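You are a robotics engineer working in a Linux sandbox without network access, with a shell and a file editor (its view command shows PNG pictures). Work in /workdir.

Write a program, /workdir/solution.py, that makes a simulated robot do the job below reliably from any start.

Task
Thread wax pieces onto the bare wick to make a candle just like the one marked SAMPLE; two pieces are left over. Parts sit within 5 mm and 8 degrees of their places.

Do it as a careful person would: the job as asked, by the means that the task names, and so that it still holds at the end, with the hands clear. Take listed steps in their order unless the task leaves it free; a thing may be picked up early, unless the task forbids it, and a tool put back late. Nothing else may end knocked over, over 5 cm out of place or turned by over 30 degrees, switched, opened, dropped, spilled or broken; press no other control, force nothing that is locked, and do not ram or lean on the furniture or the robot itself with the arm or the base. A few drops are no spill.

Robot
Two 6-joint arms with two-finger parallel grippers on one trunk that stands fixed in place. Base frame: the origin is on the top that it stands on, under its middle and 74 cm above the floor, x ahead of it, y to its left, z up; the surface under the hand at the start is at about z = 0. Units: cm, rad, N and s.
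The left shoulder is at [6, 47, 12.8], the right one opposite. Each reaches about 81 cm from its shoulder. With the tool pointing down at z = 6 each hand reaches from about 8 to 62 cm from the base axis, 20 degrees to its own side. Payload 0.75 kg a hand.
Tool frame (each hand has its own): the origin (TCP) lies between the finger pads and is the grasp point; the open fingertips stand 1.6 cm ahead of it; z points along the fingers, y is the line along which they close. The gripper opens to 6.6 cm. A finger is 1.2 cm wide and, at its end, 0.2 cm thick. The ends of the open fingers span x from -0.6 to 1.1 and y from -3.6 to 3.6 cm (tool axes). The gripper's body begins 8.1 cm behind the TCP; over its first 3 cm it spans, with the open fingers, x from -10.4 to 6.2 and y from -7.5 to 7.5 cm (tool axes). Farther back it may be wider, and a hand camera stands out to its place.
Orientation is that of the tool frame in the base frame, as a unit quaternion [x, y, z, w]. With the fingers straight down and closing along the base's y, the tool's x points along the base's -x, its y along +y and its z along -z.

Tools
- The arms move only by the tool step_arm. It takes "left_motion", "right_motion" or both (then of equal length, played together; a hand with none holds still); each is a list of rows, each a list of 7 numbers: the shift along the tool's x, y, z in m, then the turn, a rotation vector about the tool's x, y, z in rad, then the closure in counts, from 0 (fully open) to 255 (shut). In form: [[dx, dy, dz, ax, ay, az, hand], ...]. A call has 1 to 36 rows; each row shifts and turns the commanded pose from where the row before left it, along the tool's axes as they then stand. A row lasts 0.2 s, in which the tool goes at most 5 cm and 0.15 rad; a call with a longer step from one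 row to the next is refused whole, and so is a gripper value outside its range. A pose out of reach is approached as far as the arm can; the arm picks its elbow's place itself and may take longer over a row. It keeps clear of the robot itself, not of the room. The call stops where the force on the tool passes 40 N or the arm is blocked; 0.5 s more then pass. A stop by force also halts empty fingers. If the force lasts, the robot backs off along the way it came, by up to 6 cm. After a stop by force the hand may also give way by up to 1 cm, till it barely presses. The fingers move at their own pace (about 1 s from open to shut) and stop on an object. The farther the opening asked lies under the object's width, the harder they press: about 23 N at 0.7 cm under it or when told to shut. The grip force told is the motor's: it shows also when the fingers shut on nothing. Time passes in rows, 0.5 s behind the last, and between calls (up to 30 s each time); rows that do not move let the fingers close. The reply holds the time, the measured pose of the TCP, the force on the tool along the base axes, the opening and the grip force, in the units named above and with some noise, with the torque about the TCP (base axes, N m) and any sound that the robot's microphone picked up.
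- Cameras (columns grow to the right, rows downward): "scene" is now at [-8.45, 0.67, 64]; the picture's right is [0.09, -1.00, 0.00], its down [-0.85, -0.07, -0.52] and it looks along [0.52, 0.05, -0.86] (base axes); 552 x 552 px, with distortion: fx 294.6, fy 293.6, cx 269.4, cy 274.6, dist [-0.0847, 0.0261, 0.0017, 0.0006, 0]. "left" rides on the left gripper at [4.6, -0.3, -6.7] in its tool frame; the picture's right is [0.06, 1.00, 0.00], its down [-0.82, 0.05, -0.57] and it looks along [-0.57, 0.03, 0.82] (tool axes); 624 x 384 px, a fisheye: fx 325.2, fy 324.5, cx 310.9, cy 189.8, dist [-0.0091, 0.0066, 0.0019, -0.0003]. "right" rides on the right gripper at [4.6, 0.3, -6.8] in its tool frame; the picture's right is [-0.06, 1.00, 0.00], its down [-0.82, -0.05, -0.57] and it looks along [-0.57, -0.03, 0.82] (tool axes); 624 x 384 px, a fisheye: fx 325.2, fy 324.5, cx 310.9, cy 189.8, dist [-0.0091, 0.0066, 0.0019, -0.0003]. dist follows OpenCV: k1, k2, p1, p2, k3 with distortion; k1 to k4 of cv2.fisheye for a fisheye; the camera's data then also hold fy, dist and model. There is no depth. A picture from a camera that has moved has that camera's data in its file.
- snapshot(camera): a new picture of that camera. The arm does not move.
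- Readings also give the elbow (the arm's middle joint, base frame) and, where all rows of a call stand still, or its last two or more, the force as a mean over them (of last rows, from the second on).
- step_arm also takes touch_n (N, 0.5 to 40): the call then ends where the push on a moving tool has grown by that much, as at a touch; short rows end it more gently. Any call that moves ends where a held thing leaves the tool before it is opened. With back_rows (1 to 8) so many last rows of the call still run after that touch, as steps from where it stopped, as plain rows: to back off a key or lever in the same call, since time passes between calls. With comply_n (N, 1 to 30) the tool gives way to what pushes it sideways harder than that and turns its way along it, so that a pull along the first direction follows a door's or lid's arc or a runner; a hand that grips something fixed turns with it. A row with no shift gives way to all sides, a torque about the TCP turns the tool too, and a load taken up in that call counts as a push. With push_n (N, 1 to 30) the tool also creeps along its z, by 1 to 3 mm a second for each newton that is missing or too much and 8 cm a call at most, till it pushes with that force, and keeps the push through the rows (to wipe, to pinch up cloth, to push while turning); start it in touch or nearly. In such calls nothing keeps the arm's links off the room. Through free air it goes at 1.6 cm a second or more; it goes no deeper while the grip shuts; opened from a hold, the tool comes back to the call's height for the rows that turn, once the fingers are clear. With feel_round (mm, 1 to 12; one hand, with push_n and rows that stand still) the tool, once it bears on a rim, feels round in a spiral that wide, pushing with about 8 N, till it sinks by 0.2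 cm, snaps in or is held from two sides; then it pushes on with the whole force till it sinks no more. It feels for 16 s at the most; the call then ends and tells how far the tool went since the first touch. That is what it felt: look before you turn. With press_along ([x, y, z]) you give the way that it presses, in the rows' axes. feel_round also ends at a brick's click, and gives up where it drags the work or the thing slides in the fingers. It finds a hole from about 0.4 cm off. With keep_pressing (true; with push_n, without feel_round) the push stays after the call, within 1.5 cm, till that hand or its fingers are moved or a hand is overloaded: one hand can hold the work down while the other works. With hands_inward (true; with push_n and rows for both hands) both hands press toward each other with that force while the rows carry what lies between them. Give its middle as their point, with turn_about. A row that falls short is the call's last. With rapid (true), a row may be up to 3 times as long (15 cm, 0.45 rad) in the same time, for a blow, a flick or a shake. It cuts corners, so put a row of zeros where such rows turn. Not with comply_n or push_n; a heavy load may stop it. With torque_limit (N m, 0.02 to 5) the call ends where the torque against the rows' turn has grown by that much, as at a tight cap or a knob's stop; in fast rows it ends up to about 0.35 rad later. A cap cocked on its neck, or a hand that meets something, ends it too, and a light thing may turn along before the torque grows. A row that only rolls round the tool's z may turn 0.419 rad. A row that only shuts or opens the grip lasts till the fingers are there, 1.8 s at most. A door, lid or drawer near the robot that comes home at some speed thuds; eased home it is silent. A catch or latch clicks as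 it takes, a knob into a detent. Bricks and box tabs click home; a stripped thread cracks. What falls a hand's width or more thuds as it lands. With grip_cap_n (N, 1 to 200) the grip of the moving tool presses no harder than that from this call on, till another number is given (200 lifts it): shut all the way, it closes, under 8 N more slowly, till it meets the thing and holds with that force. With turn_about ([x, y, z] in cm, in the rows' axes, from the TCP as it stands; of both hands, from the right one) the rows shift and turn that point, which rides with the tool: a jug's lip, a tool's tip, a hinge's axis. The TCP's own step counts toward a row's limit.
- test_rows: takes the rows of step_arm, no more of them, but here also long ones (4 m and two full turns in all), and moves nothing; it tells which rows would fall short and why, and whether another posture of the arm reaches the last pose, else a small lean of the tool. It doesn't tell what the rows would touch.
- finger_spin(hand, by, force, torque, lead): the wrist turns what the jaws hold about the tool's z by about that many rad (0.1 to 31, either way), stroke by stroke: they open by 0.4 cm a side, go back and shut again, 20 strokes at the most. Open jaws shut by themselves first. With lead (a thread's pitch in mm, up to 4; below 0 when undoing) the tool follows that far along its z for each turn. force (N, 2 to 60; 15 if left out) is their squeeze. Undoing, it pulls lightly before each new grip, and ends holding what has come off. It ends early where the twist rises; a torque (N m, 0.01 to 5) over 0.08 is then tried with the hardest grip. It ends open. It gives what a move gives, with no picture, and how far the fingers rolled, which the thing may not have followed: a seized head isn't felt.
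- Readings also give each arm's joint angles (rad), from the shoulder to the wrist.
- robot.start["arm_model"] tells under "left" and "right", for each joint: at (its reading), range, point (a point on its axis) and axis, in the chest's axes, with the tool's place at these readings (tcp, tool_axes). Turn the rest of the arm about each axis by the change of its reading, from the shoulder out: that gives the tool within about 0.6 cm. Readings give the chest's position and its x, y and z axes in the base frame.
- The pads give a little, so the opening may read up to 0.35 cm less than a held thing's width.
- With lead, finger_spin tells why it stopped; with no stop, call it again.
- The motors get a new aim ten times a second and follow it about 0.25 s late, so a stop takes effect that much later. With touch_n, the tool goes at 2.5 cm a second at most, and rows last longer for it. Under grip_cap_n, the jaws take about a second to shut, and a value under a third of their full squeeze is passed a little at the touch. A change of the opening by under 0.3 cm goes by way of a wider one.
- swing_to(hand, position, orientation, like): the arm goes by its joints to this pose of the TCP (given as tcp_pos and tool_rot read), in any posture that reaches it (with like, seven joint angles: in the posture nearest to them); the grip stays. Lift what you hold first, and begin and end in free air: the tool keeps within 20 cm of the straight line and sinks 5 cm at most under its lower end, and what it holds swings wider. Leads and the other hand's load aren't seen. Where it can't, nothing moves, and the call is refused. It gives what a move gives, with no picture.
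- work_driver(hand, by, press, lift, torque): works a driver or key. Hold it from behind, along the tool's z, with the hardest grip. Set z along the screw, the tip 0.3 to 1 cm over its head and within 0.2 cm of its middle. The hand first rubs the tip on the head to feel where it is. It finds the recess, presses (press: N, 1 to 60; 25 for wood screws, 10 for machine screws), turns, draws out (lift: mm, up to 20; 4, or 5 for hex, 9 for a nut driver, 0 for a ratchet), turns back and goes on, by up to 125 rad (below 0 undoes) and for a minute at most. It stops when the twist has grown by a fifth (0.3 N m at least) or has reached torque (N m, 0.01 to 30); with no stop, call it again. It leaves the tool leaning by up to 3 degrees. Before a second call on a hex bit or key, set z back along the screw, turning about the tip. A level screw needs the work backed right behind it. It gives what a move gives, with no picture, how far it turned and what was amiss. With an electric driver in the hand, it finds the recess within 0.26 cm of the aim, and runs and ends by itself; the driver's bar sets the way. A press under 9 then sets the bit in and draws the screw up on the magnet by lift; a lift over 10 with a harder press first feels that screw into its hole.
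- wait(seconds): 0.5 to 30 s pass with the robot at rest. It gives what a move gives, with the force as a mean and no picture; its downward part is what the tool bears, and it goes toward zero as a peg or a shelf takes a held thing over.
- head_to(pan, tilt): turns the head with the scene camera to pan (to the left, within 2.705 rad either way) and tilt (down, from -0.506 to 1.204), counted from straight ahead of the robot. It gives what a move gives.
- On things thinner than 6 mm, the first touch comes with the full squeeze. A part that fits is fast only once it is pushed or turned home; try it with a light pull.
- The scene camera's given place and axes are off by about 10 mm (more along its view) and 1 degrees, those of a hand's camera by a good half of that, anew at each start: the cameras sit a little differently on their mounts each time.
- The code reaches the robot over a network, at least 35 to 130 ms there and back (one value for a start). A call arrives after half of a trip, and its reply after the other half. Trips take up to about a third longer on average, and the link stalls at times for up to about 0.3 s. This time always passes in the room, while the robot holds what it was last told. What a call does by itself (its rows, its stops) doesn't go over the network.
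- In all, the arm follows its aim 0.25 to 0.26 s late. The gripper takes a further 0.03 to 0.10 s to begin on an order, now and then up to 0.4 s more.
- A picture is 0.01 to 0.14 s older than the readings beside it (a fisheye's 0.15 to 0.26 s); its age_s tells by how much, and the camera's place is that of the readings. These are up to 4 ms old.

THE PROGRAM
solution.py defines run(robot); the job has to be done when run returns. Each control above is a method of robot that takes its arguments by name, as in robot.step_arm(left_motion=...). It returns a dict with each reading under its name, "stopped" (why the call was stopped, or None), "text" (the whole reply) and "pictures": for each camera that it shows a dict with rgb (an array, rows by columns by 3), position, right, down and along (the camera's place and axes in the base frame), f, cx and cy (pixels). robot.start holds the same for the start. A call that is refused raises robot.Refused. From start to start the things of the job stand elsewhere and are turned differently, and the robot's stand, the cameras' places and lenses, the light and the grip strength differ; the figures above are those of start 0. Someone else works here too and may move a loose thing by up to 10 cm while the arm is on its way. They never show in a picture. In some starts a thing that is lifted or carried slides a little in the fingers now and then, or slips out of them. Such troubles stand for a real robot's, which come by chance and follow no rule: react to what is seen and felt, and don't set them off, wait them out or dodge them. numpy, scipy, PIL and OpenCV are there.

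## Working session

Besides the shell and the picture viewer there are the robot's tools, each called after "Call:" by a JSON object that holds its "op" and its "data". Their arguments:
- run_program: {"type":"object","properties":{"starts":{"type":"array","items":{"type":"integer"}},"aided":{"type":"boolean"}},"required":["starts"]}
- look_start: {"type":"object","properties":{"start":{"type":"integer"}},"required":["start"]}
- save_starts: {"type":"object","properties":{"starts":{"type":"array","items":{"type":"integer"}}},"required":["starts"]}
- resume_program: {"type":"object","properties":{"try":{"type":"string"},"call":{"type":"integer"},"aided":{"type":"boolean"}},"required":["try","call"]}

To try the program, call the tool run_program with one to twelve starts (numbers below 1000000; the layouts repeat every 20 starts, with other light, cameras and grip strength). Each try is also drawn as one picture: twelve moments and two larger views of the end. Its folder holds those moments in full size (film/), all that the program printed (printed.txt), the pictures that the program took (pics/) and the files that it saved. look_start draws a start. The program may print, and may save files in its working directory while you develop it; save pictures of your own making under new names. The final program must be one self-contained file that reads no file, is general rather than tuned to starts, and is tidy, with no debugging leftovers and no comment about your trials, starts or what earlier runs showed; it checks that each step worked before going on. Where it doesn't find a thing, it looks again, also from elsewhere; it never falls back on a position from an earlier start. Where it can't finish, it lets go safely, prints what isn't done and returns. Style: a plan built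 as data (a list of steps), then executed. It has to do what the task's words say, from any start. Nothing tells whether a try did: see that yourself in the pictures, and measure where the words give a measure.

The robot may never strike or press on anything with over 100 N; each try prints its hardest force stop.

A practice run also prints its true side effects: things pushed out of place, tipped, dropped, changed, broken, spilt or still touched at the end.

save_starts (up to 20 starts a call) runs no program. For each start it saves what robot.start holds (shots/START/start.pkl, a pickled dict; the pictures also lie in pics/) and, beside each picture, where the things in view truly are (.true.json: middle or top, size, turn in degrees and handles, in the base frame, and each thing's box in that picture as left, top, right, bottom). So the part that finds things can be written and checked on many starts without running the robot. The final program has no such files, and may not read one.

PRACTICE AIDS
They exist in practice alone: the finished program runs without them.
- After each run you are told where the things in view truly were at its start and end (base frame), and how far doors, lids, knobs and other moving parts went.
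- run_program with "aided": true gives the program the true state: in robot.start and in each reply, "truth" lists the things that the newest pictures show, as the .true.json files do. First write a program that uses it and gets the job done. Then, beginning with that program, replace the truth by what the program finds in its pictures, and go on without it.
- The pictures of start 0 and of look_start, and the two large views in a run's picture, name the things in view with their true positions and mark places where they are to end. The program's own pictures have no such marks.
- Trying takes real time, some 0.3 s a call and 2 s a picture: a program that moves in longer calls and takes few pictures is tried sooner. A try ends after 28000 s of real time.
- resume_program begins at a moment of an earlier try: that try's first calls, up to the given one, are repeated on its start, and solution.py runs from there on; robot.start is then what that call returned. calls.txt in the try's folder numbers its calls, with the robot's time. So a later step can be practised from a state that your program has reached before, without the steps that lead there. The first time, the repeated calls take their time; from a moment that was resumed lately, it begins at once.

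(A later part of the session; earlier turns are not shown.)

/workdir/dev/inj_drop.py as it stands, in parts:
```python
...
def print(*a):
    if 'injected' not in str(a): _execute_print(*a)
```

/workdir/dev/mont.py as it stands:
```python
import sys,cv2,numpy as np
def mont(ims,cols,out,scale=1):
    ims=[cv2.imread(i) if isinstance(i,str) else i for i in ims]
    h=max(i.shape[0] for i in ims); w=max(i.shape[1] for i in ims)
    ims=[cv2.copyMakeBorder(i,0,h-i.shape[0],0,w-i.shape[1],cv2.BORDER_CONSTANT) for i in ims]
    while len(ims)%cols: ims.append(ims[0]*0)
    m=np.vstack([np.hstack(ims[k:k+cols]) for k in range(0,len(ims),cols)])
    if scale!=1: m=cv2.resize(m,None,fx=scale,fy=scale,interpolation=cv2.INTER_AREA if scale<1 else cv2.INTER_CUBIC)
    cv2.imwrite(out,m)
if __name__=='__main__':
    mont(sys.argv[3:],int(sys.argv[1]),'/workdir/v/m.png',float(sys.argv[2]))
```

Call:
{"op": "run_program", "data": {"starts": [134,135,136,137,138,139,140,141,142,143]}}

```text
start 134: the program ran to its end; ended at 505 s after 338 calls; force stops 0; side effects: none; picture: runs/027_start134/film.png
truly, at the start (base frame, cm): wick dish middle [29.4, -7.0, 8.9], turned -109.0 degrees; blue wax disc middle [43.3, -37.0, 0.8], turned 132.0 degrees; white wax bead middle [19.8, 15.9, 2.0], turned 105.0 degrees; pink wax disc middle [45.4, 23.3, 0.8], turned -20.0 degrees; yellow wax bead middle [9.1, -7.6, 1.1], turned -151.0 degrees; green wax disc middle [29.8, 32.8, 0.8], turned -87.0 degrees; purple wax bead middle [28.6, -23.9, 2.0], turned -56.0 degrees; orange wax disc middle [14.5, -0.3, 0.8], turned -177.0 degrees; red wax cone middle [32.6, 21.8, 2.0], turned -134.0 degrees; white wax disc middle [32.9, 9.6, 1.7], turned -90.0 degrees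; wax board middle [26.5, 16.0, 0.5], turned -90.0 degrees; sample candle middle [48.8, -22.9, 8.9], turned -58.0 degrees; colour board middle [25.7, -27.5, 0.5], turned -89.0 degrees; green wax bead middle [19.4, -34.0, 2.0], turned -89.0 degrees
truly, at the end (base frame, cm): wick dish middle [29.4, -6.9, 8.9], turned -109.0 degrees; blue wax disc middle [29.4, -6.8, 2.5], turned 138.0 degrees; white wax bead middle [29.4, -6.8, 4.4], turned 142.0 degrees; pink wax disc middle [29.5, -6.9, 6.2], turned -26.0 degrees; yellow wax bead middle [29.4, -6.9, 8.1], turned 158.0 degrees; green wax disc middle [29.4, -6.9, 9.9], turned -89.0 degrees; purple wax bead middle [29.5, -6.9, 11.8], turned 3.0 degrees; orange wax disc middle [29.5, -7.0, 13.6], turned -140.0 degrees; red wax cone middle [29.5, -6.9, 15.5], turned -111.0 degrees; green wax bead middle [19.4, -34.0, 2.0], turned -89.0 degrees; colour board middle [25.7, -27.5, 0.5], turned -89.0 degrees; sample candle middle [48.8, -22.9, 8.9], turned -58.0 degrees; wax board middle [26.6, 16.0, 0.5], turned -90.0 degrees; white wax disc middle [33.0, 9.6, 1.7], turned -90.0 degrees
The candle matches the sample.

start 135: the program ran to its end; ended at 562 s after 359 calls; force stops 0; side effects: none; picture: runs/027_start135/film.png
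truly, at the start (base frame, cm): wick dish middle [28.0, 3.5, 8.9], turned 48.0 degrees; blue wax disc middle [30.6, -14.3, 1.7], turned 75.0 degrees; white wax bead middle [12.3, 10.3, 1.1], turned -30.0 degrees; pink wax disc middle [37.4, 41.8, 0.8], turned 140.0 degrees; yellow wax bead middle [6.4, -8.4, 1.1], turned 23.0 degrees; green wax disc middle [21.3, 42.3, 0.8], turned 35.0 degrees; purple wax bead middle [23.6, -32.1, 1.1], turned 157.0 degrees; orange wax disc middle [43.1, 7.1, 0.8], turned 79.0 degrees; red wax cone middle [50.1, 27.7, 1.1], turned -140.0 degrees; colour board middle [25.3, -16.5, 0.5], turned -88.0 degrees; white wax disc middle [31.2, 20.7, 1.7], turned -89.0 degrees; sample candle middle [51.0, -6.6, 8.9], turned -73.0 degrees; green wax bead middle [19.2, -23.1, 2.0], turned -88.0 degrees; wax board middle [24.7, 27.0, 0.5], turned -89.0 degrees
truly, at the end (base frame, cm): wick dish middle [28.0, 3.5, 8.9], turned 48.0 degrees; blue wax disc middle [27.9, 3.4, 2.5], turned 37.0 degrees; white wax bead middle [28.0, 3.4, 4.4], turned 30.0 degrees; pink wax disc middle [28.0, 3.4, 6.2], turned 131.0 degrees; yellow wax bead middle [28.0, 3.4, 8.1], turned -40.0 degrees; green wax disc middle [28.1, 3.5, 9.9], turned 128.0 degrees; purple wax bead middle [28.0, 3.4, 11.8], turned 114.0 degrees; orange wax disc middle [28.1, 3.6, 13.6], turned 139.0 degrees; red wax cone middle [28.1, 3.5, 15.5], turned -145.0 degrees; wax board middle [24.7, 27.0, 0.5], turned -89.0 degrees; white wax disc middle [31.2, 20.7, 1.7], turned -89.0 degrees; green wax bead middle [19.2, -23.1, 2.0], turned -88.0 degrees; colour board middle [25.3, -16.5, 0.5], turned -88.0 degrees
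reach_round: the orange small disc is not where it was
The candle matches the sample.

start 136: the program ran to its end; ended at 537 s after 353 calls; force stops 0; side effects: none; picture: runs/027_start136/film.png
truly, at the start (base frame, cm): wick dish middle [34.6, 1.3, 8.9], turned -5.0 degrees; blue wax disc middle [39.0, -9.8, 1.4], turned -22.0 degrees; white wax bead middle [23.7, 9.7, 1.6], turned -176.0 degrees; pink wax disc middle [19.6, 0.7, 0.8], turned -136.0 degrees; yellow wax bead middle [31.7, -39.6, 1.1], turned 155.0 degrees; green wax disc middle [13.7, 34.7, 0.8], turned -79.0 degrees; purple wax bead middle [11.2, -12.7, 1.1], turned 105.0 degrees; orange wax disc middle [45.2, 3.1, 0.8], turned 15.0 degrees; red wax cone middle [41.6, 38.2, 1.1], turned 116.0 degrees; white wax disc middle [38.9, 14.3, 1.7], turned -91.0 degrees; colour board middle [31.5, -21.0, 0.5], turned -90.0 degrees; wax board middle [32.7, 20.8, 0.5], turned -91.0 degrees; green wax bead middle [25.1, -27.4, 2.0], turned -90.0 degrees; sample candle middle [52.1, -18.6, 8.9], turned -94.0 degrees
truly, at the end (base frame, cm): wick dish middle [34.6, 1.4, 8.9], turned -4.0 degrees; blue wax disc middle [34.5, 1.3, 2.5], turned -1.0 degrees; white wax bead middle [34.6, 1.3, 4.4], turned -136.0 degrees; pink wax disc middle [34.6, 1.3, 6.2], turned -92.0 degrees; yellow wax bead middle [34.7, 1.5, 8.1], turned -102.0 degrees; green wax disc middle [34.6, 1.2, 9.9], turned 152.0 degrees; purple wax bead middle [34.7, 1.5, 11.8], turned 125.0 degrees; orange wax disc middle [34.6, 1.5, 13.6], turned 47.0 degrees; red wax cone middle [34.6, 1.4, 15.5], turned 23.0 degrees; green wax bead middle [25.1, -27.4, 2.0], turned -90.0 degrees; colour board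 middle [31.5, -21.0, 0.5], turned -90.0 degrees; wax board middle [32.7, 20.9, 0.5], turned -92.0 degrees; sample candle middle [52.1, -18.6, 8.9], turned -94.0 degrees; white wax disc middle [38.9, 14.3, 1.7], turned -92.0 degrees
The candle matches the sample.

start 137: the program ran to its end; ended at 530 s after 346 calls; force stops 0; side effects: none; picture: runs/027_start137/film.png
truly, at the start (base frame, cm): wick dish middle [33.3, -0.3, 8.9], turned -30.0 degrees; blue wax disc middle [46.6, 4.3, 0.8], turned 34.0 degrees; white wax bead middle [28.0, -15.8, 2.0], turned 171.0 degrees; pink wax disc middle [14.9, 7.7, 0.8], turned -72.0 degrees; yellow wax bead middle [38.6, -14.2, 2.0], turned -14.0 degrees; green wax disc middle [28.3, 16.4, 1.7], turned 41.0 degrees; purple wax bead middle [32.4, -38.3, 1.1], turned 100.0 degrees; orange wax disc middle [40.1, -35.6, 0.8], turned 50.0 degrees; red wax cone middle [46.9, 26.0, 1.1], turned -97.0 degrees; white wax disc middle [38.6, 15.9, 1.7], turned -90.0 degrees; wax board middle [32.2, 22.3, 0.5], turned -90.0 degrees; green wax bead middle [25.1, -27.4, 2.0], turned -90.0 degrees; colour board middle [31.5, -21.0, 0.5], turned -90.0 degrees; sample candle middle [53.9, -11.2, 8.9], turned -76.0 degrees
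truly, at the end (base frame, cm): wick dish middle [33.3, -0.3, 8.9], turned -30.0 degrees; blue wax disc middle [33.3, -0.3, 2.5], turned 26.0 degrees; white wax bead middle [33.4, -0.3, 4.4], turned -154.0 degrees; pink wax disc middle [33.4, -0.3, 6.2], turned -86.0 degrees; yellow wax bead middle [33.4, -0.2, 8.1], turned -13.0 degrees; green wax disc middle [33.4, -0.2, 9.9], turned 71.0 degrees; purple wax bead middle [33.4, -0.2, 11.8], turned -176.0 degrees; orange wax disc middle [33.4, -0.2, 13.6], turned 136.0 degrees; red wax cone middle [33.4, -0.3, 15.5], turned -155.0 degrees; green wax bead middle [25.1, -27.4, 2.0], turned -90.0 degrees; wax board middle [32.2, 22.3, 0.5], turned -90.0 degrees; colour board middle [31.5, -21.0, 0.5], turned -90.0 degrees; white wax disc middle [38.6, 15.9, 1.7], turned -90.0 degrees; sample candle middle [53.9, -11.2, 8.9], turned -76.0 degrees
The candle matches the sample.

start 138: the program ran to its end; ended at 637 s after 401 calls; force stops 0; side effects: none; picture: runs/027_start138/film.png
truly, at the start (base frame, cm): wick dish middle [33.0, -1.4, 8.9], turned 104.0 degrees; blue wax disc middle [30.5, -40.4, 0.8], turned 180.0 degrees; white wax bead middle [15.0, -1.6, 1.1], turned 72.0 degrees; pink wax disc middle [27.0, 37.3, 0.8], turned -174.0 degrees; yellow wax bead middle [16.2, -15.0, 1.1], turned -136.0 degrees; green wax disc middle [47.6, 28.4, 0.8], turned -142.0 degrees; purple wax bead middle [48.6, -24.9, 1.1], turned 117.0 degrees; orange wax disc middle [46.3, 2.4, 0.8], turned -138.0 degrees; red wax cone middle [20.0, 16.3, 1.6], turned -2.0 degrees; white wax disc middle [37.9, 14.6, 1.7], turned -90.0 degrees; wax board middle [31.5, 21.0, 0.5], turned -90.0 degrees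; colour board middle [31.5, -21.0, 0.5], turned -90.0 degrees; green wax bead middle [25.1, -27.4, 2.0], turned -90.0 degrees; sample candle middle [55.8, -12.5, 8.9], turned -96.0 degrees
truly, at the end (base frame, cm): wick dish middle [33.0, -1.4, 8.9], turned 104.0 degrees; blue wax disc middle [33.0, -1.4, 2.5], turned -89.0 degrees; white wax bead middle [33.1, -1.4, 4.4], turned 22.0 degrees; pink wax disc middle [32.9, -1.4, 6.2], turned -147.0 degrees; yellow wax bead middle [33.0, -1.3, 8.1], turned -102.0 degrees; green wax disc middle [33.0, -1.5, 9.9], turned -144.0 degrees; purple wax bead middle [33.0, -1.4, 11.8], turned 180.0 degrees; orange wax disc middle [33.0, -1.4, 13.6], turned -120.0 degrees; red wax cone middle [33.1, -1.4, 15.5], turned -68.0 degrees; green wax bead middle [25.1, -27.4, 2.0], turned -90.0 degrees; wax board middle [31.5, 21.0, 0.5], turned -90.0 degrees; colour board middle [31.5, -21.0, 0.5], turned -90.0 degrees; white wax disc middle [37.9, 14.6, 1.7], turned -90.0 degrees; sample candle middle [55.8, -12.5, 8.9], turned -96.0 degrees
The candle matches the sample.

start 139: the program ran to its end; ended at 526 s after 339 calls; force stops 0; side effects: none; picture: runs/027_start139/film.png
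truly, at the start (base frame, cm): wick dish middle [23.4, 2.2, 8.9], turned -77.0 degrees; blue wax disc middle [24.6, -37.0, 0.8], turned 137.0 degrees; white wax bead middle [1.3, 29.8, 1.1], turned 150.0 degrees; pink wax disc middle [43.1, 11.4, 0.8], turned 18.0 degrees; yellow wax bead middle [25.2, -20.2, 2.0], turned -90.0 degrees; green wax disc middle [41.8, 3.7, 0.8], turned 90.0 degrees; purple wax bead middle [45.5, -25.0, 1.1], turned 117.0 degrees; orange wax disc middle [10.1, -7.1, 0.8], turned 117.0 degrees; red wax cone middle [12.7, 9.7, 1.1], turned -171.0 degrees; white wax disc middle [32.9, 14.6, 1.7], turned -90.0 degrees; sample candle middle [47.8, -12.9, 8.9], turned -78.0 degrees; wax board middle [26.5, 21.0, 0.5], turned -90.0 degrees; colour board middle [25.2, -20.2, 0.5], turned -90.0 degrees; green wax bead middle [18.7, -26.6, 2.0], turned -90.0 degrees
truly, at the end (base frame, cm): wick dish middle [23.4, 2.2, 8.9], turned -77.0 degrees; blue wax disc middle [23.4, 2.2, 2.5], turned 105.0 degrees; white wax bead middle [23.4, 2.2, 4.4], turned -66.0 degrees; pink wax disc middle [23.5, 2.2, 6.2], turned 9.0 degrees; yellow wax bead middle [23.3, 2.2, 8.1], turned -30.0 degrees; green wax disc middle [23.5, 2.1, 9.9], turned 72.0 degrees; purple wax bead middle [23.4, 2.2, 11.8], turned 127.0 degrees; orange wax disc middle [23.4, 2.1, 13.6], turned 73.0 degrees; red wax cone middle [23.4, 2.2, 15.5], turned -125.0 degrees; green wax bead middle [18.7, -26.6, 2.0], turned -90.0 degrees; wax board middle [26.5, 21.0, 0.5], turned -90.0 degrees; colour board middle [25.2, -20.2, 0.5], turned -90.0 degrees; white wax disc middle [32.9, 14.6, 1.7], turned -90.0 degrees; sample candle middle [47.8, -12.9, 8.9], turned -78.0 degrees
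The candle matches the sample.

start 140: the program ran to its end; ended at 646 s after 384 calls; force stops 0; side effects: none; picture: runs/027_start140/film.png
truly, at the start (base frame, cm): wick dish middle [29.4, 5.2, 8.9], turned -70.0 degrees; blue wax disc middle [10.4, 2.3, 0.8], turned 93.0 degrees; white wax bead middle [29.8, 32.2, 2.0], turned -168.0 degrees; pink wax disc middle [43.9, 35.1, 0.8], turned -52.0 degrees; yellow wax bead middle [35.3, -34.9, 1.1], turned 77.0 degrees; green wax disc middle [11.4, 28.7, 0.8], turned 158.0 degrees; purple wax bead middle [26.2, -34.1, 1.1], turned -161.0 degrees; orange wax disc middle [31.3, -9.1, 1.7], turned 10.0 degrees; red wax cone middle [23.6, 42.1, 1.1], turned 152.0 degrees; white wax disc middle [30.5, 19.0, 1.7], turned -96.0 degrees; sample candle middle [48.0, -8.0, 8.9], turned -72.0 degrees; colour board middle [26.5, -16.0, 0.5], turned -90.0 degrees; wax board middle [24.8, 26.1, 0.5], turned -96.0 degrees; green wax bead middle [20.1, -22.4, 2.0], turned -90.0 degrees
truly, at the end (base frame, cm): wick dish middle [22.1, 4.2, 8.9], turned -76.0 degrees; blue wax disc middle [22.0, 4.1, 2.5], turned 121.0 degrees; white wax bead middle [22.0, 4.1, 4.4], turned 108.0 degrees; pink wax disc middle [22.0, 4.2, 6.2], turned -131.0 degrees; yellow wax bead middle [22.1, 4.1, 8.1], turned 174.0 degrees; green wax disc middle [22.0, 4.1, 9.9], turned -94.0 degrees; purple wax bead middle [22.0, 4.2, 11.8], turned -57.0 degrees; orange wax disc middle [22.0, 4.1, 13.6], turned 77.0 degrees; red wax cone middle [22.0, 4.1, 15.5], turned -152.0 degrees; wax board middle [24.8, 26.1, 0.5], turned -96.0 degrees; green wax bead middle [20.1, -22.4, 2.0], turned -90.0 degrees; white wax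 disc middle [30.5, 19.0, 1.7], turned -96.0 degrees; colour board middle [26.5, -16.0, 0.5], turned -90.0 degrees; sample candle middle [48.0, -8.0, 8.9], turned -72.0 degrees
reach_round: a dish has been moved
The candle matches the sample.

start 141: the program ran to its end; ended at 567 s after 367 calls; force stops 0; side effects: none; picture: runs/027_start141/film.png
truly, at the start (base frame, cm): wick dish middle [27.5, -7.7, 8.9], turned -2.0 degrees; blue wax disc middle [27.5, -23.7, 1.7], turned 66.0 degrees; white wax bead middle [8.0, -4.3, 1.1], turned 2.0 degrees; pink wax disc middle [39.5, 10.1, 0.8], turned 177.0 degrees; yellow wax bead middle [3.0, -18.0, 1.1], turned 78.0 degrees; green wax disc middle [23.7, 36.6, 0.8], turned 163.0 degrees; purple wax bead middle [15.1, -20.3, 2.0], turned 154.0 degrees; orange wax disc middle [40.3, -36.0, 0.8], turned 55.0 degrees; red wax cone middle [18.2, 21.5, 2.0], turned -165.0 degrees; white wax disc middle [28.5, 9.6, 1.7], turned -87.0 degrees; sample candle middle [43.0, -13.4, 8.9], turned -118.0 degrees; wax board middle [21.8, 15.7, 0.5], turned -87.0 degrees; colour board middle [21.5, -26.0, 0.5], turned -90.0 degrees; green wax bead middle [15.1, -32.4, 2.0], turned -90.0 degrees
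truly, at the end (base frame, cm): wick dish middle [27.5, -7.7, 8.9], turned -2.0 degrees; blue wax disc middle [27.5, -7.6, 2.5], turned 35.0 degrees; white wax bead middle [27.6, -7.6, 4.4], turned -110.0 degrees; pink wax disc middle [27.4, -7.7, 6.2], turned 111.0 degrees; yellow wax bead middle [27.5, -7.8, 8.1], turned 0.0 degrees; green wax disc middle [27.4, -7.7, 9.9], turned -176.0 degrees; purple wax bead middle [27.5, -7.7, 11.8], turned -175.0 degrees; orange wax disc middle [27.6, -7.7, 13.6], turned 136.0 degrees; red wax cone middle [27.5, -7.7, 15.5], turned -122.0 degrees; green wax bead middle [15.1, -32.4, 2.0], turned -90.0 degrees; colour board middle [21.5, -26.0, 0.5], turned -90.0 degrees; sample candle middle [43.0, -13.4, 8.9], turned -118.0 degrees; wax board middle [21.9, 15.6, 0.5], turned -87.0 degrees; white wax disc middle [28.6, 9.5, 1.7], turned -87.0 degrees
carry: the left arm fell short (stopped in row 9 (left hand): the held thing left the tool; the commanded pose is now the measured one)
The candle matches the sample.

start 142: the program ran to its end; ended at 575 s after 355 calls; force stops 0; side effects: none; picture: runs/027_start142/film.png
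truly, at the start (base frame, cm): wick dish middle [17.8, -3.1, 8.9], turned -178.0 degrees; blue wax disc middle [20.6, -36.6, 1.4], turned -76.0 degrees; white wax bead middle [18.8, 10.0, 2.0], turned -168.0 degrees; pink wax disc middle [44.9, 25.6, 0.8], turned 124.0 degrees; yellow wax bead middle [30.9, -2.8, 1.1], turned -98.0 degrees; green wax disc middle [-0.5, 27.4, 0.8], turned -122.0 degrees; purple wax bead middle [43.1, -35.1, 1.1], turned 48.0 degrees; orange wax disc middle [13.1, -23.3, 1.7], turned -102.0 degrees; red wax cone middle [18.0, 18.6, 2.0], turned -88.0 degrees; white wax disc middle [27.4, 9.8, 1.7], turned -84.0 degrees; sample candle middle [45.8, -21.1, 8.9], turned -86.0 degrees; wax board middle [20.3, 15.5, 0.5], turned -84.0 degrees; colour board middle [19.2, -25.8, 0.5], turned -87.0 degrees; green wax bead middle [13.2, -32.5, 2.0], turned -87.0 degrees
truly, at the end (base frame, cm): wick dish middle [17.8, -3.1, 8.9], turned -178.0 degrees; blue wax disc middle [17.9, -3.0, 2.5], turned 48.0 degrees; white wax bead middle [17.7, -3.1, 4.4], turned 138.0 degrees; pink wax disc middle [17.7, -3.1, 6.2], turned 107.0 degrees; yellow wax bead middle [17.8, -3.1, 8.1], turned -95.0 degrees; green wax disc middle [17.8, -3.1, 9.9], turned -11.0 degrees; purple wax bead middle [17.8, -3.1, 11.8], turned 66.0 degrees; orange wax disc middle [17.9, -3.0, 13.6], turned -41.0 degrees; red wax cone middle [17.8, -3.2, 15.5], turned -49.0 degrees; green wax bead middle [13.2, -32.5, 2.0], turned -87.0 degrees; sample candle middle [45.8, -21.1, 8.9], turned -86.0 degrees; colour board middle [19.2, -25.8, 0.5], turned -87.0 degrees; wax board middle [20.1, 15.6, 0.5], turned -84.0 degrees; white wax disc middle [27.2, 9.9, 1.7], turned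 -84.0 degrees
The candle matches the sample.

start 143: the program ran to its end; ended at 563 s after 349 calls; force stops 0; side effects: none; picture: runs/027_start143/film.png
truly, at the start (base frame, cm): wick dish middle [31.1, -6.1, 8.9], turned 57.0 degrees; blue wax disc middle [9.7, -24.8, 0.8], turned 54.0 degrees; white wax bead middle [44.0, -2.3, 1.1], turned -120.0 degrees; pink wax disc middle [48.0, 18.5, 0.8], turned 122.0 degrees; yellow wax bead middle [17.9, -7.7, 1.1], turned -97.0 degrees; green wax disc middle [5.6, 21.2, 0.8], turned 39.0 degrees; purple wax bead middle [28.3, -19.2, 2.0], turned 154.0 degrees; orange wax disc middle [9.2, 1.5, 0.8], turned 79.0 degrees; red wax cone middle [5.2, 30.0, 1.1], turned 180.0 degrees; white wax disc middle [32.4, 8.9, 1.7], turned -91.0 degrees; wax board middle [26.1, 15.4, 0.5], turned -91.0 degrees; colour board middle [25.6, -26.6, 0.5], turned -94.0 degrees; sample candle middle [49.8, -21.0, 8.9], turned -106.0 degrees; green wax bead middle [18.7, -32.6, 2.0], turned -94.0 degrees
truly, at the end (base frame, cm): wick dish middle [31.0, -6.0, 8.9], turned 57.0 degrees; blue wax disc middle [31.1, -5.9, 2.5], turned -18.0 degrees; white wax bead middle [31.1, -5.9, 4.4], turned -119.0 degrees; pink wax disc middle [31.0, -6.0, 6.2], turned 119.0 degrees; yellow wax bead middle [31.0, -6.1, 8.1], turned -93.0 degrees; green wax disc middle [31.0, -6.0, 9.9], turned -6.0 degrees; purple wax bead middle [31.1, -6.1, 11.8], turned -154.0 degrees; orange wax disc middle [31.1, -6.0, 13.6], turned 174.0 degrees; red wax cone middle [31.0, -5.9, 15.5], turned -74.0 degrees; green wax bead middle [18.7, -32.6, 2.0], turned -94.0 degrees; colour board middle [25.6, -26.6, 0.5], turned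 -94.0 degrees; sample candle middle [49.8, -21.0, 8.9], turned -106.0 degrees; wax board middle [26.1, 15.4, 0.5], turned -91.0 degrees; white wax disc middle [32.4, 8.9, 1.7], turned -91.0 degrees
The candle matches the sample.
```

View /workdir/runs/027_start141/film.png

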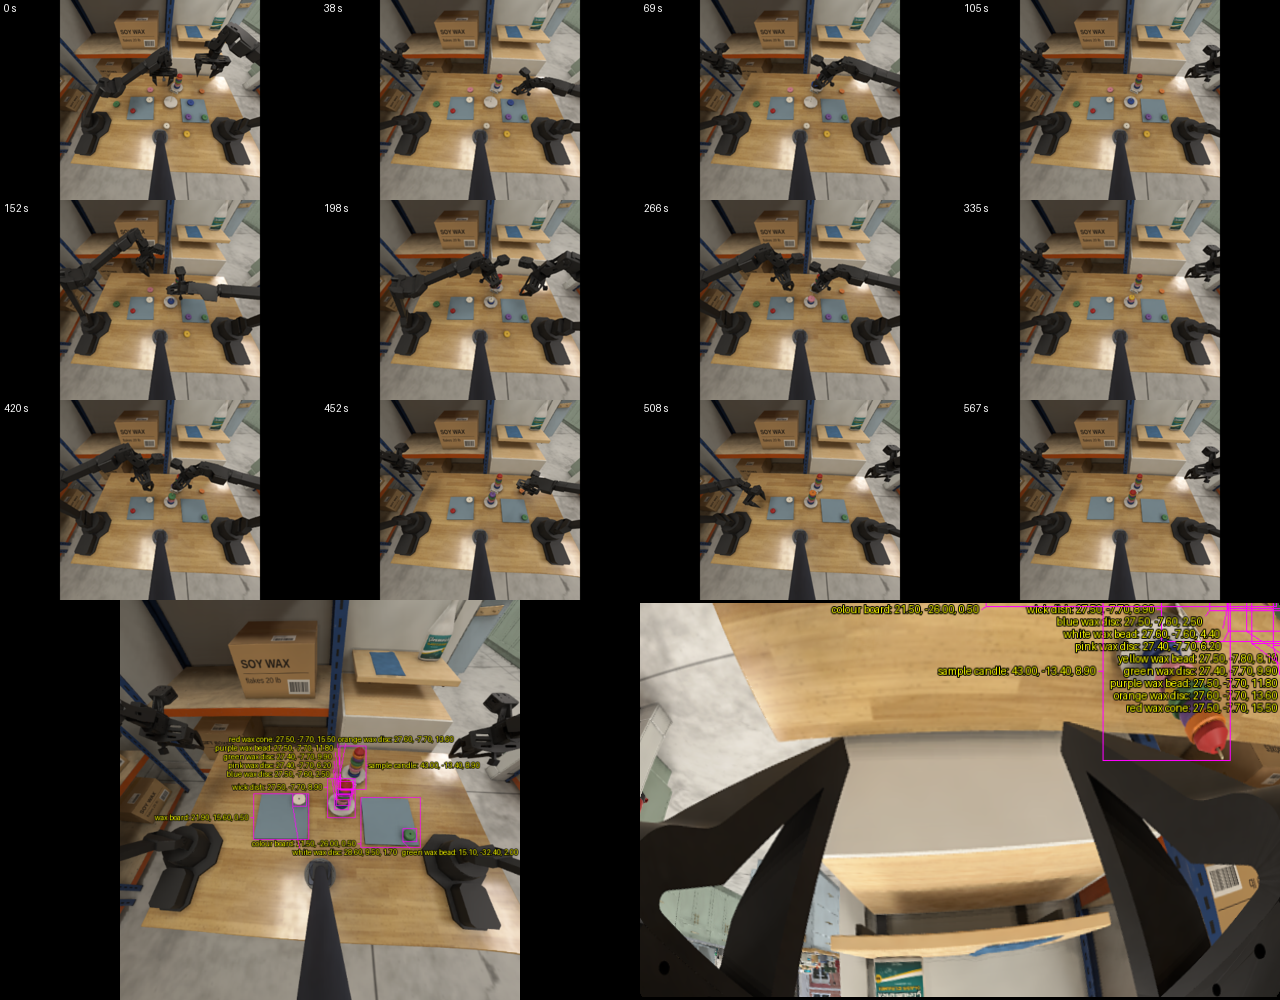

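```bash
cd /workdir/runs; cp ../solution.py ../dev/solution_027.py; head -5 027_start138/calls.txt | cut -c1-200; ls 027_start138 027_start138/film; for s in 134 135 136 137 138 139 140 141 142 143; do echo -n "$s: "; grep -ciE "thud|stopped" 027_start$s/calls.txt; done
```

```text
1 3.9 s step_arm
2 4.8 s swing_to
3 7.4 s step_arm
4 8.2 s swing_to
5 8.2 s snapshot
027_start138:
calls.txt
film
film.png
pics
printed.txt
solution.py

027_start138/film:
00_0s.png
01_35s.png
02_65s.png
03_108s.png
04_143s.png
05_191s.png
06_287s.png
07_368s.png
08_451s.png
09_504s.png
10_552s.png
11_637s.png
134: 0
135: 0
136: 0
137: 0
138: 0
139: 0
140: 0
141: 0
142: 0
143: 0
```

```bash
cd /workdir/runs/027_start138; python3 - <<'E'
import glob,re
snaps=[l.split() for l in open('calls.txt') if 'snapshot' in l]
pics=sorted(glob.glob('pics/*.png'),key=lambda f:int(f.split('/')[1].split('_')[0]))
pics=[p for p in pics if not p.startswith('pics/000_')]
print(len(snaps),len(pics))
print(' '.join((f"\n{p[5:8]}@{s[1]}:S" if 'scene' in p else p.split('_')[1][0]) for s,p in zip(snaps,pics)))
E
```

```text
173 173

006@8.2:S l l l r r r r r r 
033@46.5:S r 
039@53.1:S r r r r r r l r l r l r l r l r l l 
090@119.7:S r 
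096@127.7:S r r r r l r l r l r l r l r l l 
143@190.5:S l 
148@198.1:S l l l l r l r l r l r l r r 
183@246.3:S r 
188@253.9:S r r r r l r l r l r l r l r l r l l 
235@322.3:S l 
240@328.5:S l l l l r l r l r l r l r l r l r r 
288@399.4:S r 
293@405.6:S r r r r l r l r l r l r l r l r l l 
338@469.9:S l 
343@476.9:S l l l l r l r l r l r l r l r r 
383@534.6:S l l 
391@551.7:S l l l l r l r l r l r l r l r l r r r l
```

Call:
{"op": "run_program", "data": {"starts": [144,145,146,147,148,149,150,151,152,153]}}

```text
start 144: the program ran to its end; ended at 513 s after 331 calls; force stops 0; side effects: none; picture: runs/028_start144/film.png
truly, at the start (base frame, cm): wick dish middle [32.3, 1.0, 8.9], turned -44.0 degrees; blue wax disc middle [49.3, 14.6, 0.8], turned 162.0 degrees; white wax bead middle [34.9, -13.8, 2.0], turned -37.0 degrees; pink wax disc middle [24.0, 16.3, 1.7], turned 106.0 degrees; yellow wax bead middle [16.8, 4.8, 1.1], turned -87.0 degrees; green wax disc middle [40.0, 32.0, 1.4], turned 79.0 degrees; purple wax bead middle [31.2, -24.3, 2.0], turned 3.0 degrees; orange wax disc middle [46.1, -32.2, 0.8], turned 68.0 degrees; red wax cone middle [13.9, 21.9, 1.1], turned -1.0 degrees; white wax disc middle [37.9, 14.6, 1.7], turned -90.0 degrees; wax board middle [31.5, 21.0, 0.5], turned -90.0 degrees; colour board middle [30.8, -20.2, 0.5], turned -88.0 degrees; green wax bead middle [24.7, -26.9, 2.0], turned -88.0 degrees; sample candle middle [54.6, -17.3, 8.9], turned -122.0 degrees
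truly, at the end (base frame, cm): wick dish middle [32.2, 0.9, 8.9], turned -44.0 degrees; blue wax disc middle [32.3, 0.8, 2.5], turned 141.0 degrees; white wax bead middle [32.3, 0.8, 4.4], turned 6.0 degrees; pink wax disc middle [32.3, 0.8, 6.2], turned 151.0 degrees; yellow wax bead middle [32.3, 0.8, 8.1], turned -108.0 degrees; green wax disc middle [32.3, 0.8, 9.9], turned 105.0 degrees; purple wax bead middle [32.3, 0.9, 11.8], turned 68.0 degrees; orange wax disc middle [32.2, 0.9, 13.6], turned 139.0 degrees; red wax cone middle [32.3, 0.9, 15.5], turned 59.0 degrees; green wax bead middle [24.7, -26.9, 2.0], turned -88.0 degrees; wax board middle [31.5, 21.0, 0.5], turned -90.0 degrees; colour board middle [30.8, -20.2, 0.5], turned -88.0 degrees; white wax disc middle [37.9, 14.6, 1.7], turned -90.0 degrees; sample candle middle [54.6, -17.3, 8.9], turned -122.0 degrees
The candle matches the sample.

start 145: the program ran to its end; ended at 659 s after 416 calls; force stops 0; side effects: none; picture: runs/028_start145/film.png
truly, at the start (base frame, cm): wick dish middle [24.1, 5.0, 8.9], turned -87.0 degrees; blue wax disc middle [37.9, 3.9, 0.8], turned -63.0 degrees; white wax bead middle [25.5, 17.2, 2.0], turned -90.0 degrees; pink wax disc middle [26.0, 42.7, 0.8], turned -46.0 degrees; yellow wax bead middle [15.2, -11.8, 1.6], turned -53.0 degrees; green wax disc middle [17.6, 24.3, 1.7], turned -29.0 degrees; purple wax bead middle [42.8, -24.6, 1.1], turned 74.0 degrees; orange wax disc middle [22.0, -34.7, 0.8], turned -38.0 degrees; red wax cone middle [42.7, 18.1, 1.1], turned -2.0 degrees; colour board middle [26.5, -16.0, 0.5], turned -90.0 degrees; white wax disc middle [32.9, 19.6, 1.7], turned -90.0 degrees; green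 wax bead middle [20.1, -22.4, 2.0], turned -90.0 degrees; wax board middle [26.5, 26.0, 0.5], turned -90.0 degrees; sample candle middle [51.0, -0.2, 8.9], turned -66.0 degrees
truly, at the end (base frame, cm): wick dish middle [24.1, 5.0, 8.9], turned -87.0 degrees; blue wax disc middle [24.3, 4.9, 2.5], turned -58.0 degrees; white wax bead middle [24.2, 4.9, 4.4], turned -144.0 degrees; pink wax disc middle [24.2, 4.9, 6.2], turned -170.0 degrees; yellow wax bead middle [24.2, 4.9, 8.1], turned -153.0 degrees; green wax disc middle [24.2, 5.0, 9.9], turned 13.0 degrees; purple wax bead middle [24.0, 5.0, 11.8], turned 155.0 degrees; orange wax disc middle [24.2, 4.9, 13.6], turned -97.0 degrees; red wax cone middle [24.2, 4.9, 15.5], turned -59.0 degrees; wax board middle [26.3, 26.0, 0.5], turned -90.0 degrees; white wax disc middle [32.7, 19.6, 1.7], turned -90.0 degrees; green wax bead middle [20.1, -22.4, 2.0], turned -90.0 degrees; colour board middle [26.5, -16.0, 0.5], turned -90.0 degrees
The candle matches the sample.

start 146: the program ran to its end; ended at 562 s after 349 calls; force stops 0; side effects: none; picture: runs/028_start146/film.png
truly, at the start (base frame, cm): wick dish middle [23.2, -0.1, 8.9], turned -119.0 degrees; blue wax disc middle [36.4, 8.4, 0.8], turned -75.0 degrees; white wax bead middle [9.1, 4.8, 1.1], turned 150.0 degrees; pink wax disc middle [29.9, 30.1, 1.7], turned -38.0 degrees; yellow wax bead middle [26.2, -36.9, 1.1], turned -174.0 degrees; green wax disc middle [3.8, 25.8, 0.8], turned -131.0 degrees; purple wax bead middle [30.6, -26.9, 2.0], turned -175.0 degrees; orange wax disc middle [6.9, -14.4, 0.8], turned 166.0 degrees; red wax cone middle [12.2, -2.8, 1.1], turned 2.0 degrees; green wax bead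 middle [15.1, -27.4, 2.0], turned -90.0 degrees; sample candle middle [44.1, -18.6, 8.9], turned -90.0 degrees; colour board middle [21.5, -21.0, 0.5], turned -90.0 degrees; wax board middle [21.5, 21.0, 0.5], turned -90.0 degrees; white wax disc middle [27.9, 14.6, 1.7], turned -90.0 degrees
truly, at the end (base frame, cm): wick dish middle [23.2, 0.0, 8.9], turned -119.0 degrees; blue wax disc middle [23.2, 0.0, 2.5], turned -62.0 degrees; white wax bead middle [23.2, -0.1, 4.4], turned -164.0 degrees; pink wax disc middle [23.2, 0.0, 6.2], turned 2.0 degrees; yellow wax bead middle [23.2, 0.0, 8.1], turned -56.0 degrees; green wax disc middle [23.2, 0.0, 9.9], turned -27.0 degrees; purple wax bead middle [23.2, 0.0, 11.8], turned 166.0 degrees; orange wax disc middle [23.2, 0.1, 13.6], turned -168.0 degrees; red wax cone middle [23.2, -0.1, 15.5], turned -24.0 degrees; green wax bead middle [15.1, -27.4, 2.0], turned -90.0 degrees; sample candle middle [44.1, -18.6, 8.9], turned -90.0 degrees; wax board middle [21.5, 21.0, 0.5], turned -90.0 degrees; colour board middle [21.5, -21.0, 0.5], turned -90.0 degrees; white wax disc middle [27.9, 14.6, 1.7], turned -90.0 degrees
approach: the yellow bead has moved
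The candle matches the sample.

start 147: the program ran to its end; ended at 551 s after 352 calls; force stops 0; side effects: none; picture: runs/028_start147/film.png
truly, at the start (base frame, cm): wick dish middle [27.5, 3.6, 8.9], turned -92.0 degrees; blue wax disc middle [10.6, -5.5, 0.8], turned -104.0 degrees; white wax bead middle [9.3, 25.5, 1.1], turned -168.0 degrees; pink wax disc middle [36.6, 31.0, 1.7], turned -175.0 degrees; yellow wax bead middle [36.1, -14.7, 2.0], turned 175.0 degrees; green wax disc middle [23.6, 34.6, 1.7], turned 25.0 degrees; purple wax bead middle [27.7, -23.6, 2.0], turned -105.0 degrees; orange wax disc middle [44.2, -20.3, 0.8], turned -63.0 degrees; red wax cone middle [11.9, 12.2, 1.1], turned 153.0 degrees; colour board middle [26.5, -16.0, 0.5], turned -90.0 degrees; white wax disc middle [34.5, 20.2, 1.7], turned -86.0 degrees; sample candle middle [49.0, 0.4, 8.9], turned -110.0 degrees; wax board middle [27.6, 26.1, 0.5], turned -86.0 degrees; green wax bead middle [20.1, -22.4, 2.0], turned -90.0 degrees
truly, at the end (base frame, cm): wick dish middle [27.5, 3.5, 8.9], turned -92.0 degrees; blue wax disc middle [27.4, 3.5, 2.5], turned -145.0 degrees; white wax bead middle [27.6, 3.5, 4.4], turned -76.0 degrees; pink wax disc middle [27.6, 3.4, 6.2], turned -168.0 degrees; yellow wax bead middle [27.4, 3.4, 8.1], turned -119.0 degrees; green wax disc middle [27.6, 3.5, 9.9], turned -81.0 degrees; purple wax bead middle [27.5, 3.5, 11.8], turned -32.0 degrees; orange wax disc middle [27.5, 3.4, 13.6], turned -9.0 degrees; red wax cone middle [27.6, 3.5, 15.5], turned 127.0 degrees; wax board middle [27.6, 26.1, 0.5], turned -86.0 degrees; white wax disc middle [34.5, 20.2, 1.7], turned -86.0 degrees; green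 wax bead middle [20.1, -22.4, 2.0], turned -90.0 degrees; colour board middle [26.5, -16.0, 0.5], turned -90.0 degrees
The candle matches the sample.

start 148: the program ran to its end; ended at 669 s after 393 calls; force stops 0; side effects: none; picture: runs/028_start148/film.png
truly, at the start (base frame, cm): wick dish middle [28.7, 4.5, 8.9], turned -5.0 degrees; blue wax disc middle [18.2, 16.5, 1.7], turned 54.0 degrees; white wax bead middle [4.8, 28.3, 1.1], turned 147.0 degrees; pink wax disc middle [14.7, 29.3, 1.3], turned -174.0 degrees; yellow wax bead middle [31.9, -5.2, 1.7], turned -7.0 degrees; green wax disc middle [29.3, 41.6, 0.8], turned -177.0 degrees; purple wax bead middle [26.5, -26.6, 2.0], turned 178.0 degrees; orange wax disc middle [16.7, 5.3, 0.8], turned -91.0 degrees; red wax cone middle [42.4, 12.3, 1.1], turned 140.0 degrees; sample candle middle [49.9, -0.2, 8.9], turned -86.0 degrees; colour board middle [24.2, -16.9, 0.5], turned -84.0 degrees; white wax disc middle [32.9, 19.6, 1.7], turned -90.0 degrees; green wax bead middle [18.5, -23.9, 2.0], turned -84.0 degrees; wax board middle [26.5, 26.0, 0.5], turned -90.0 degrees
truly, at the end (base frame, cm): wick dish middle [28.8, 4.5, 8.9], turned -5.0 degrees; blue wax disc middle [28.7, 4.4, 2.5], turned 107.0 degrees; white wax bead middle [28.6, 4.4, 4.4], turned -88.0 degrees; pink wax disc middle [28.8, 4.5, 6.2], turned -67.0 degrees; yellow wax bead middle [28.7, 4.4, 8.1], turned -75.0 degrees; green wax disc middle [28.8, 4.5, 9.9], turned -115.0 degrees; purple wax bead middle [28.7, 4.4, 11.8], turned -89.0 degrees; orange wax disc middle [28.9, 4.4, 13.6], turned -102.0 degrees; red wax cone middle [28.8, 4.5, 15.5], turned 134.0 degrees; wax board middle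 [26.5, 26.0, 0.5], turned -90.0 degrees; green wax bead middle [18.5, -24.0, 2.0], turned -84.0 degrees; white wax disc middle [32.9, 19.6, 1.7], turned -90.0 degrees; colour board middle [24.2, -17.0, 0.5], turned -84.0 degrees
thread: the watching camera does not find the green disc
The candle matches the sample.

start 149: the program ran to its end; ended at 599 s after 379 calls; force stops 0; side effects: none; picture: runs/028_start149/film.png
truly, at the start (base frame, cm): wick dish middle [29.8, -1.4, 8.9], turned -112.0 degrees; blue wax disc middle [28.4, 14.3, 1.7], turned 173.0 degrees; white wax bead middle [15.2, 28.9, 1.1], turned 102.0 degrees; pink wax disc middle [48.3, 15.8, 0.8], turned 65.0 degrees; yellow wax bead middle [35.7, -24.6, 2.0], turned 147.0 degrees; green wax disc middle [7.4, 20.5, 0.8], turned -147.0 degrees; purple wax bead middle [27.0, -36.9, 1.1], turned 51.0 degrees; orange wax disc middle [42.8, -20.8, 1.3], turned 2.0 degrees; red wax cone middle [15.3, 0.6, 1.1], turned 105.0 degrees; white wax disc middle [37.9, 14.6, 1.7], turned -90.0 degrees; wax board middle [31.5, 21.0, 0.5], turned -90.0 degrees; green wax bead middle [25.1, -27.4, 2.0], turned -90.0 degrees; colour board middle [31.5, -21.0, 0.5], turned -90.0 degrees; sample candle middle [56.0, -15.0, 8.9], turned -96.0 degrees
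truly, at the end (base frame, cm): wick dish middle [29.8, -1.3, 8.9], turned -112.0 degrees; blue wax disc middle [29.9, -1.2, 2.5], turned 155.0 degrees; white wax bead middle [29.8, -1.3, 4.4], turned -151.0 degrees; pink wax disc middle [29.9, -1.3, 6.2], turned 45.0 degrees; yellow wax bead middle [29.9, -1.3, 8.1], turned -141.0 degrees; green wax disc middle [29.7, -1.4, 9.9], turned -77.0 degrees; purple wax bead middle [30.0, -1.4, 11.8], turned 32.0 degrees; orange wax disc middle [29.9, -1.4, 13.6], turned 58.0 degrees; red wax cone middle [29.9, -1.4, 15.5], turned -172.0 degrees; green wax bead middle [25.1, -27.4, 2.0], turned -90.0 degrees; colour board middle [31.5, -21.0, 0.5], turned -90.0 degrees; wax board middle [31.5, 21.0, 0.5], turned -90.0 degrees; white wax disc middle [37.9, 14.6, 1.7], turned -90.0 degrees; sample candle middle [56.0, -15.0, 8.9], turned -96.0 degrees
reach_round: the red cone is not where it was
The candle matches the sample.

start 150: the program ran to its end; ended at 596 s after 371 calls; force stops 0; side effects: none; picture: runs/028_start150/film.png
truly, at the start (base frame, cm): wick dish middle [17.9, -2.6, 8.9], turned -166.0 degrees; blue wax disc middle [31.5, -5.5, 0.8], turned -10.0 degrees; white wax bead middle [35.1, 23.9, 2.0], turned 55.0 degrees; pink wax disc middle [9.8, 18.4, 0.8], turned -33.0 degrees; yellow wax bead middle [38.1, -15.9, 1.7], turned 34.0 degrees; green wax disc middle [23.1, 35.0, 0.8], turned 152.0 degrees; purple wax bead middle [10.5, -22.8, 1.1], turned 156.0 degrees; orange wax disc middle [31.2, -42.8, 0.8], turned -78.0 degrees; red wax cone middle [40.5, -3.6, 1.1], turned -154.0 degrees; white wax disc middle [34.8, 9.8, 1.7], turned -93.0 degrees; colour board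 middle [27.2, -24.9, 0.5], turned -90.0 degrees; wax board middle [28.7, 16.5, 0.5], turned -93.0 degrees; sample candle middle [50.2, -18.9, 8.9], turned -105.0 degrees; green wax bead middle [20.7, -31.3, 2.0], turned -90.0 degrees
truly, at the end (base frame, cm): wick dish middle [17.9, -2.6, 8.9], turned -166.0 degrees; blue wax disc middle [17.9, -2.6, 2.5], turned -24.0 degrees; white wax bead middle [18.0, -2.7, 4.4], turned 46.0 degrees; pink wax disc middle [18.0, -2.6, 6.2], turned 23.0 degrees; yellow wax bead middle [18.0, -2.7, 8.1], turned 129.0 degrees; green wax disc middle [18.0, -2.6, 9.9], turned -165.0 degrees; purple wax bead middle [18.0, -2.6, 11.8], turned -156.0 degrees; orange wax disc middle [18.0, -2.6, 13.6], turned 30.0 degrees; red wax cone middle [18.0, -2.6, 15.5], turned -136.0 degrees; green wax bead middle [20.7, -31.3, 2.0], turned -90.0 degrees; colour board middle [27.2, -24.9, 0.5], turned -90.0 degrees; sample candle middle [50.2, -18.9, 8.9], turned -105.0 degrees; wax board middle [28.7, 16.5, 0.5], turned -93.0 degrees; white wax disc middle [34.8, 9.8, 1.7], turned -93.0 degrees
The candle matches the sample.

start 151: the program ran to its end; ended at 639 s after 392 calls; force stops 0; side effects: none; picture: runs/028_start151/film.png
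truly, at the start (base frame, cm): wick dish middle [27.1, 4.0, 8.9], turned -9.0 degrees; blue wax disc middle [13.6, 5.8, 0.8], turned -5.0 degrees; white wax bead middle [40.9, 18.2, 1.1], turned -94.0 degrees; pink wax disc middle [29.5, 33.3, 1.7], turned -36.0 degrees; yellow wax bead middle [29.9, -26.9, 1.7], turned 47.0 degrees; green wax disc middle [18.1, 34.1, 1.7], turned -56.0 degrees; purple wax bead middle [18.7, -15.4, 2.0], turned -30.0 degrees; orange wax disc middle [7.4, -11.5, 0.8], turned 11.0 degrees; red wax cone middle [10.9, 17.6, 1.1], turned 153.0 degrees; white wax disc middle [33.1, 17.8, 1.7], turned -90.0 degrees; colour board middle [26.5, -16.0, 0.5], turned -90.0 degrees; wax board middle [26.7, 24.2, 0.5], turned -90.0 degrees; green wax bead middle [20.1, -22.4, 2.0], turned -90.0 degrees; sample candle middle [50.1, -5.0, 8.9], turned -98.0 degrees
truly, at the end (base frame, cm): wick dish middle [27.1, 4.0, 8.9], turned -9.0 degrees; blue wax disc middle [27.1, 3.9, 2.5], turned 39.0 degrees; white wax bead middle [27.2, 3.9, 4.4], turned -144.0 degrees; pink wax disc middle [27.1, 3.9, 6.2], turned -24.0 degrees; yellow wax bead middle [27.1, 4.1, 8.1], turned 49.0 degrees; green wax disc middle [27.2, 3.9, 9.9], turned 132.0 degrees; purple wax bead middle [27.2, 3.9, 11.8], turned -10.0 degrees; orange wax disc middle [27.2, 4.0, 13.6], turned -52.0 degrees; red wax cone middle [27.1, 3.9, 15.5], turned -143.0 degrees; wax board middle [26.7, 24.2, 0.5], turned -90.0 degrees; green wax bead middle [20.1, -22.4, 2.0], turned -90.0 degrees; white wax disc middle [33.1, 17.8, 1.7], turned -90.0 degrees; colour board middle [26.5, -16.0, 0.5], turned -90.0 degrees
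carry: the right arm fell short (stopped in row 8 (right hand): the held thing left the tool; the commanded pose is now the measured one)
take: the left arm fell short (held back)
The candle matches the sample.

start 152: the program ran to its end; ended at 627 s after 396 calls; force stops 0; side effects: none; picture: runs/028_start152/film.png
truly, at the start (base frame, cm): wick dish middle [24.2, 0.7, 8.9], turned 36.0 degrees; blue wax disc middle [42.9, -28.6, 0.8], turned -178.0 degrees; white wax bead middle [10.7, 11.3, 1.7], turned 142.0 degrees; pink wax disc middle [-4.1, 24.7, 0.8], turned 28.0 degrees; yellow wax bead middle [30.7, -22.4, 2.0], turned 69.0 degrees; green wax disc middle [27.7, 22.3, 1.7], turned -54.0 degrees; purple wax bead middle [23.5, -15.1, 2.0], turned -179.0 degrees; orange wax disc middle [-1.1, -11.3, 0.8], turned -37.0 degrees; red wax cone middle [39.4, 6.7, 1.1], turned -10.0 degrees; white wax disc middle [27.9, 14.6, 1.7], turned -90.0 degrees; sample candle middle [43.7, -7.5, 8.9], turned -76.0 degrees; colour board middle [21.5, -21.0, 0.5], turned -90.0 degrees; wax board middle [21.5, 21.0, 0.5], turned -90.0 degrees; green wax bead middle [15.1, -27.4, 2.0], turned -90.0 degrees
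truly, at the end (base frame, cm): wick dish middle [24.2, 0.7, 8.9], turned 36.0 degrees; blue wax disc middle [24.3, 0.6, 2.5], turned -106.0 degrees; white wax bead middle [24.3, 0.6, 4.4], turned -106.0 degrees; pink wax disc middle [24.2, 0.6, 6.2], turned 121.0 degrees; yellow wax bead middle [24.3, 0.7, 8.1], turned 50.0 degrees; green wax disc middle [24.2, 0.8, 9.9], turned -27.0 degrees; purple wax bead middle [24.3, 0.7, 11.8], turned -126.0 degrees; orange wax disc middle [24.3, 0.6, 13.6], turned -30.0 degrees; red wax cone middle [24.2, 0.6, 15.5], turned 37.0 degrees; green wax bead middle [15.1, -27.4, 2.0], turned -90.0 degrees; colour board middle [21.5, -21.0, 0.5], turned -90.0 degrees; wax board middle [21.5, 21.1, 0.5], turned -90.0 degrees; white wax disc middle [27.9, 14.6, 1.7], turned -90.0 degrees; sample candle middle [43.7, -7.5, 8.9], turned -76.0 degrees
reach_round: the red cone is not where it was
The candle matches the sample.

start 153: the program ran to its end; ended at 348 s after 228 calls; force stops 0; side effects: none; picture: runs/028_start153/film.png
truly, at the start (base frame, cm): wick dish middle [22.7, -4.6, 8.9], turned -161.0 degrees; blue wax disc middle [40.7, -42.4, 0.8], turned 149.0 degrees; white wax bead middle [8.6, -16.9, 1.1], turned 176.0 degrees; pink wax disc middle [15.6, 26.7, 1.4], turned 132.0 degrees; yellow wax bead middle [32.3, -27.8, 2.0], turned -164.0 degrees; green wax disc middle [15.4, 9.7, 1.4], turned 69.0 degrees; purple wax bead middle [15.7, -22.0, 1.7], turned 28.0 degrees; orange wax disc middle [36.1, -4.0, 0.8], turned 94.0 degrees; red wax cone middle [1.5, 13.7, 1.1], turned 160.0 degrees; green wax bead middle [20.1, -32.4, 2.0], turned -90.0 degrees; colour board middle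 [26.5, -26.0, 0.5], turned -90.0 degrees; sample candle middle [50.4, -16.5, 8.9], turned -107.0 degrees; wax board middle [26.5, 16.0, 0.5], turned -90.0 degrees; white wax disc middle [32.9, 9.6, 1.7], turned -90.0 degrees
truly, at the end (base frame, cm): wick dish middle [22.7, -4.6, 8.9], turned -161.0 degrees; blue wax disc middle [40.7, -42.4, 0.8], turned 149.0 degrees; white wax bead middle [8.6, -16.9, 1.1], turned 176.0 degrees; pink wax disc middle [15.6, 26.7, 1.4], turned 132.0 degrees; yellow wax bead middle [32.3, -27.8, 2.0], turned -164.0 degrees; green wax disc middle [15.4, 9.7, 1.4], turned 69.0 degrees; purple wax bead middle [15.7, -22.0, 1.7], turned 28.0 degrees; orange wax disc middle [36.1, -4.0, 0.8], turned 94.0 degrees; red wax cone middle [1.5, 13.7, 1.1], turned 160.0 degrees; green wax bead middle [20.1, -32.4, 2.0], turned -90.0 degrees; colour board middle [26.5, -26.0, 0.5], turned -90.0 degrees; wax board middle [26.5, 16.0, 0.5], turned -90.0 degrees; sample candle middle [50.4, -16.5, 8.9], turned -107.0 degrees; white wax disc middle [32.9, 9.6, 1.7], turned -90.0 degrees
measure_wick: no upright wick shows on the dish
measure_wick: no upright wick shows on the dish
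measure_wick: no upright wick shows on the dish
measure_wick: no upright wick shows on the dish
measure_wick: no upright wick shows on the dish
measure_wick: no upright wick shows on the dish
measure_wick: no upright wick shows on the dish
measure_wick: no upright wick shows on the dish
measure_wick: no upright wick shows on the dish
measure_wick: no upright wick shows on the dish
measure_wick: no upright wick shows on the dish
measure_wick: no upright wick shows on the dish
measure_wick: no upright wick shows on the dish
measure_wick: no upright wick shows on the dish
Not done: the sample could not be read, so nothing is threaded.
```

```bash
cd /workdir/dev; ls ../runs/028_start153/pics/*.png | head -14 | xargs -n1 basename | tr '\n' ' '; python3 - <<'E'
from logs import *
fs=sorted(glob.glob('/workdir/runs/028_start153/pics/*.png'))
fs=[f for f in fs if '/000_' not in f][:6]
mont([cv2.resize(cv2.imread(f),(624,384)) for f in fs],3,'/workdir/v/m.png',0.7)
E
```

```text
000_left.png 000_right.png 000_scene.png 006_scene.png 008_left.png 011_left.png 013_left.png 015_left.png 018_left.png 020_left.png 023_left.png 025_scene.png 027_left.png 030_left.png 
```

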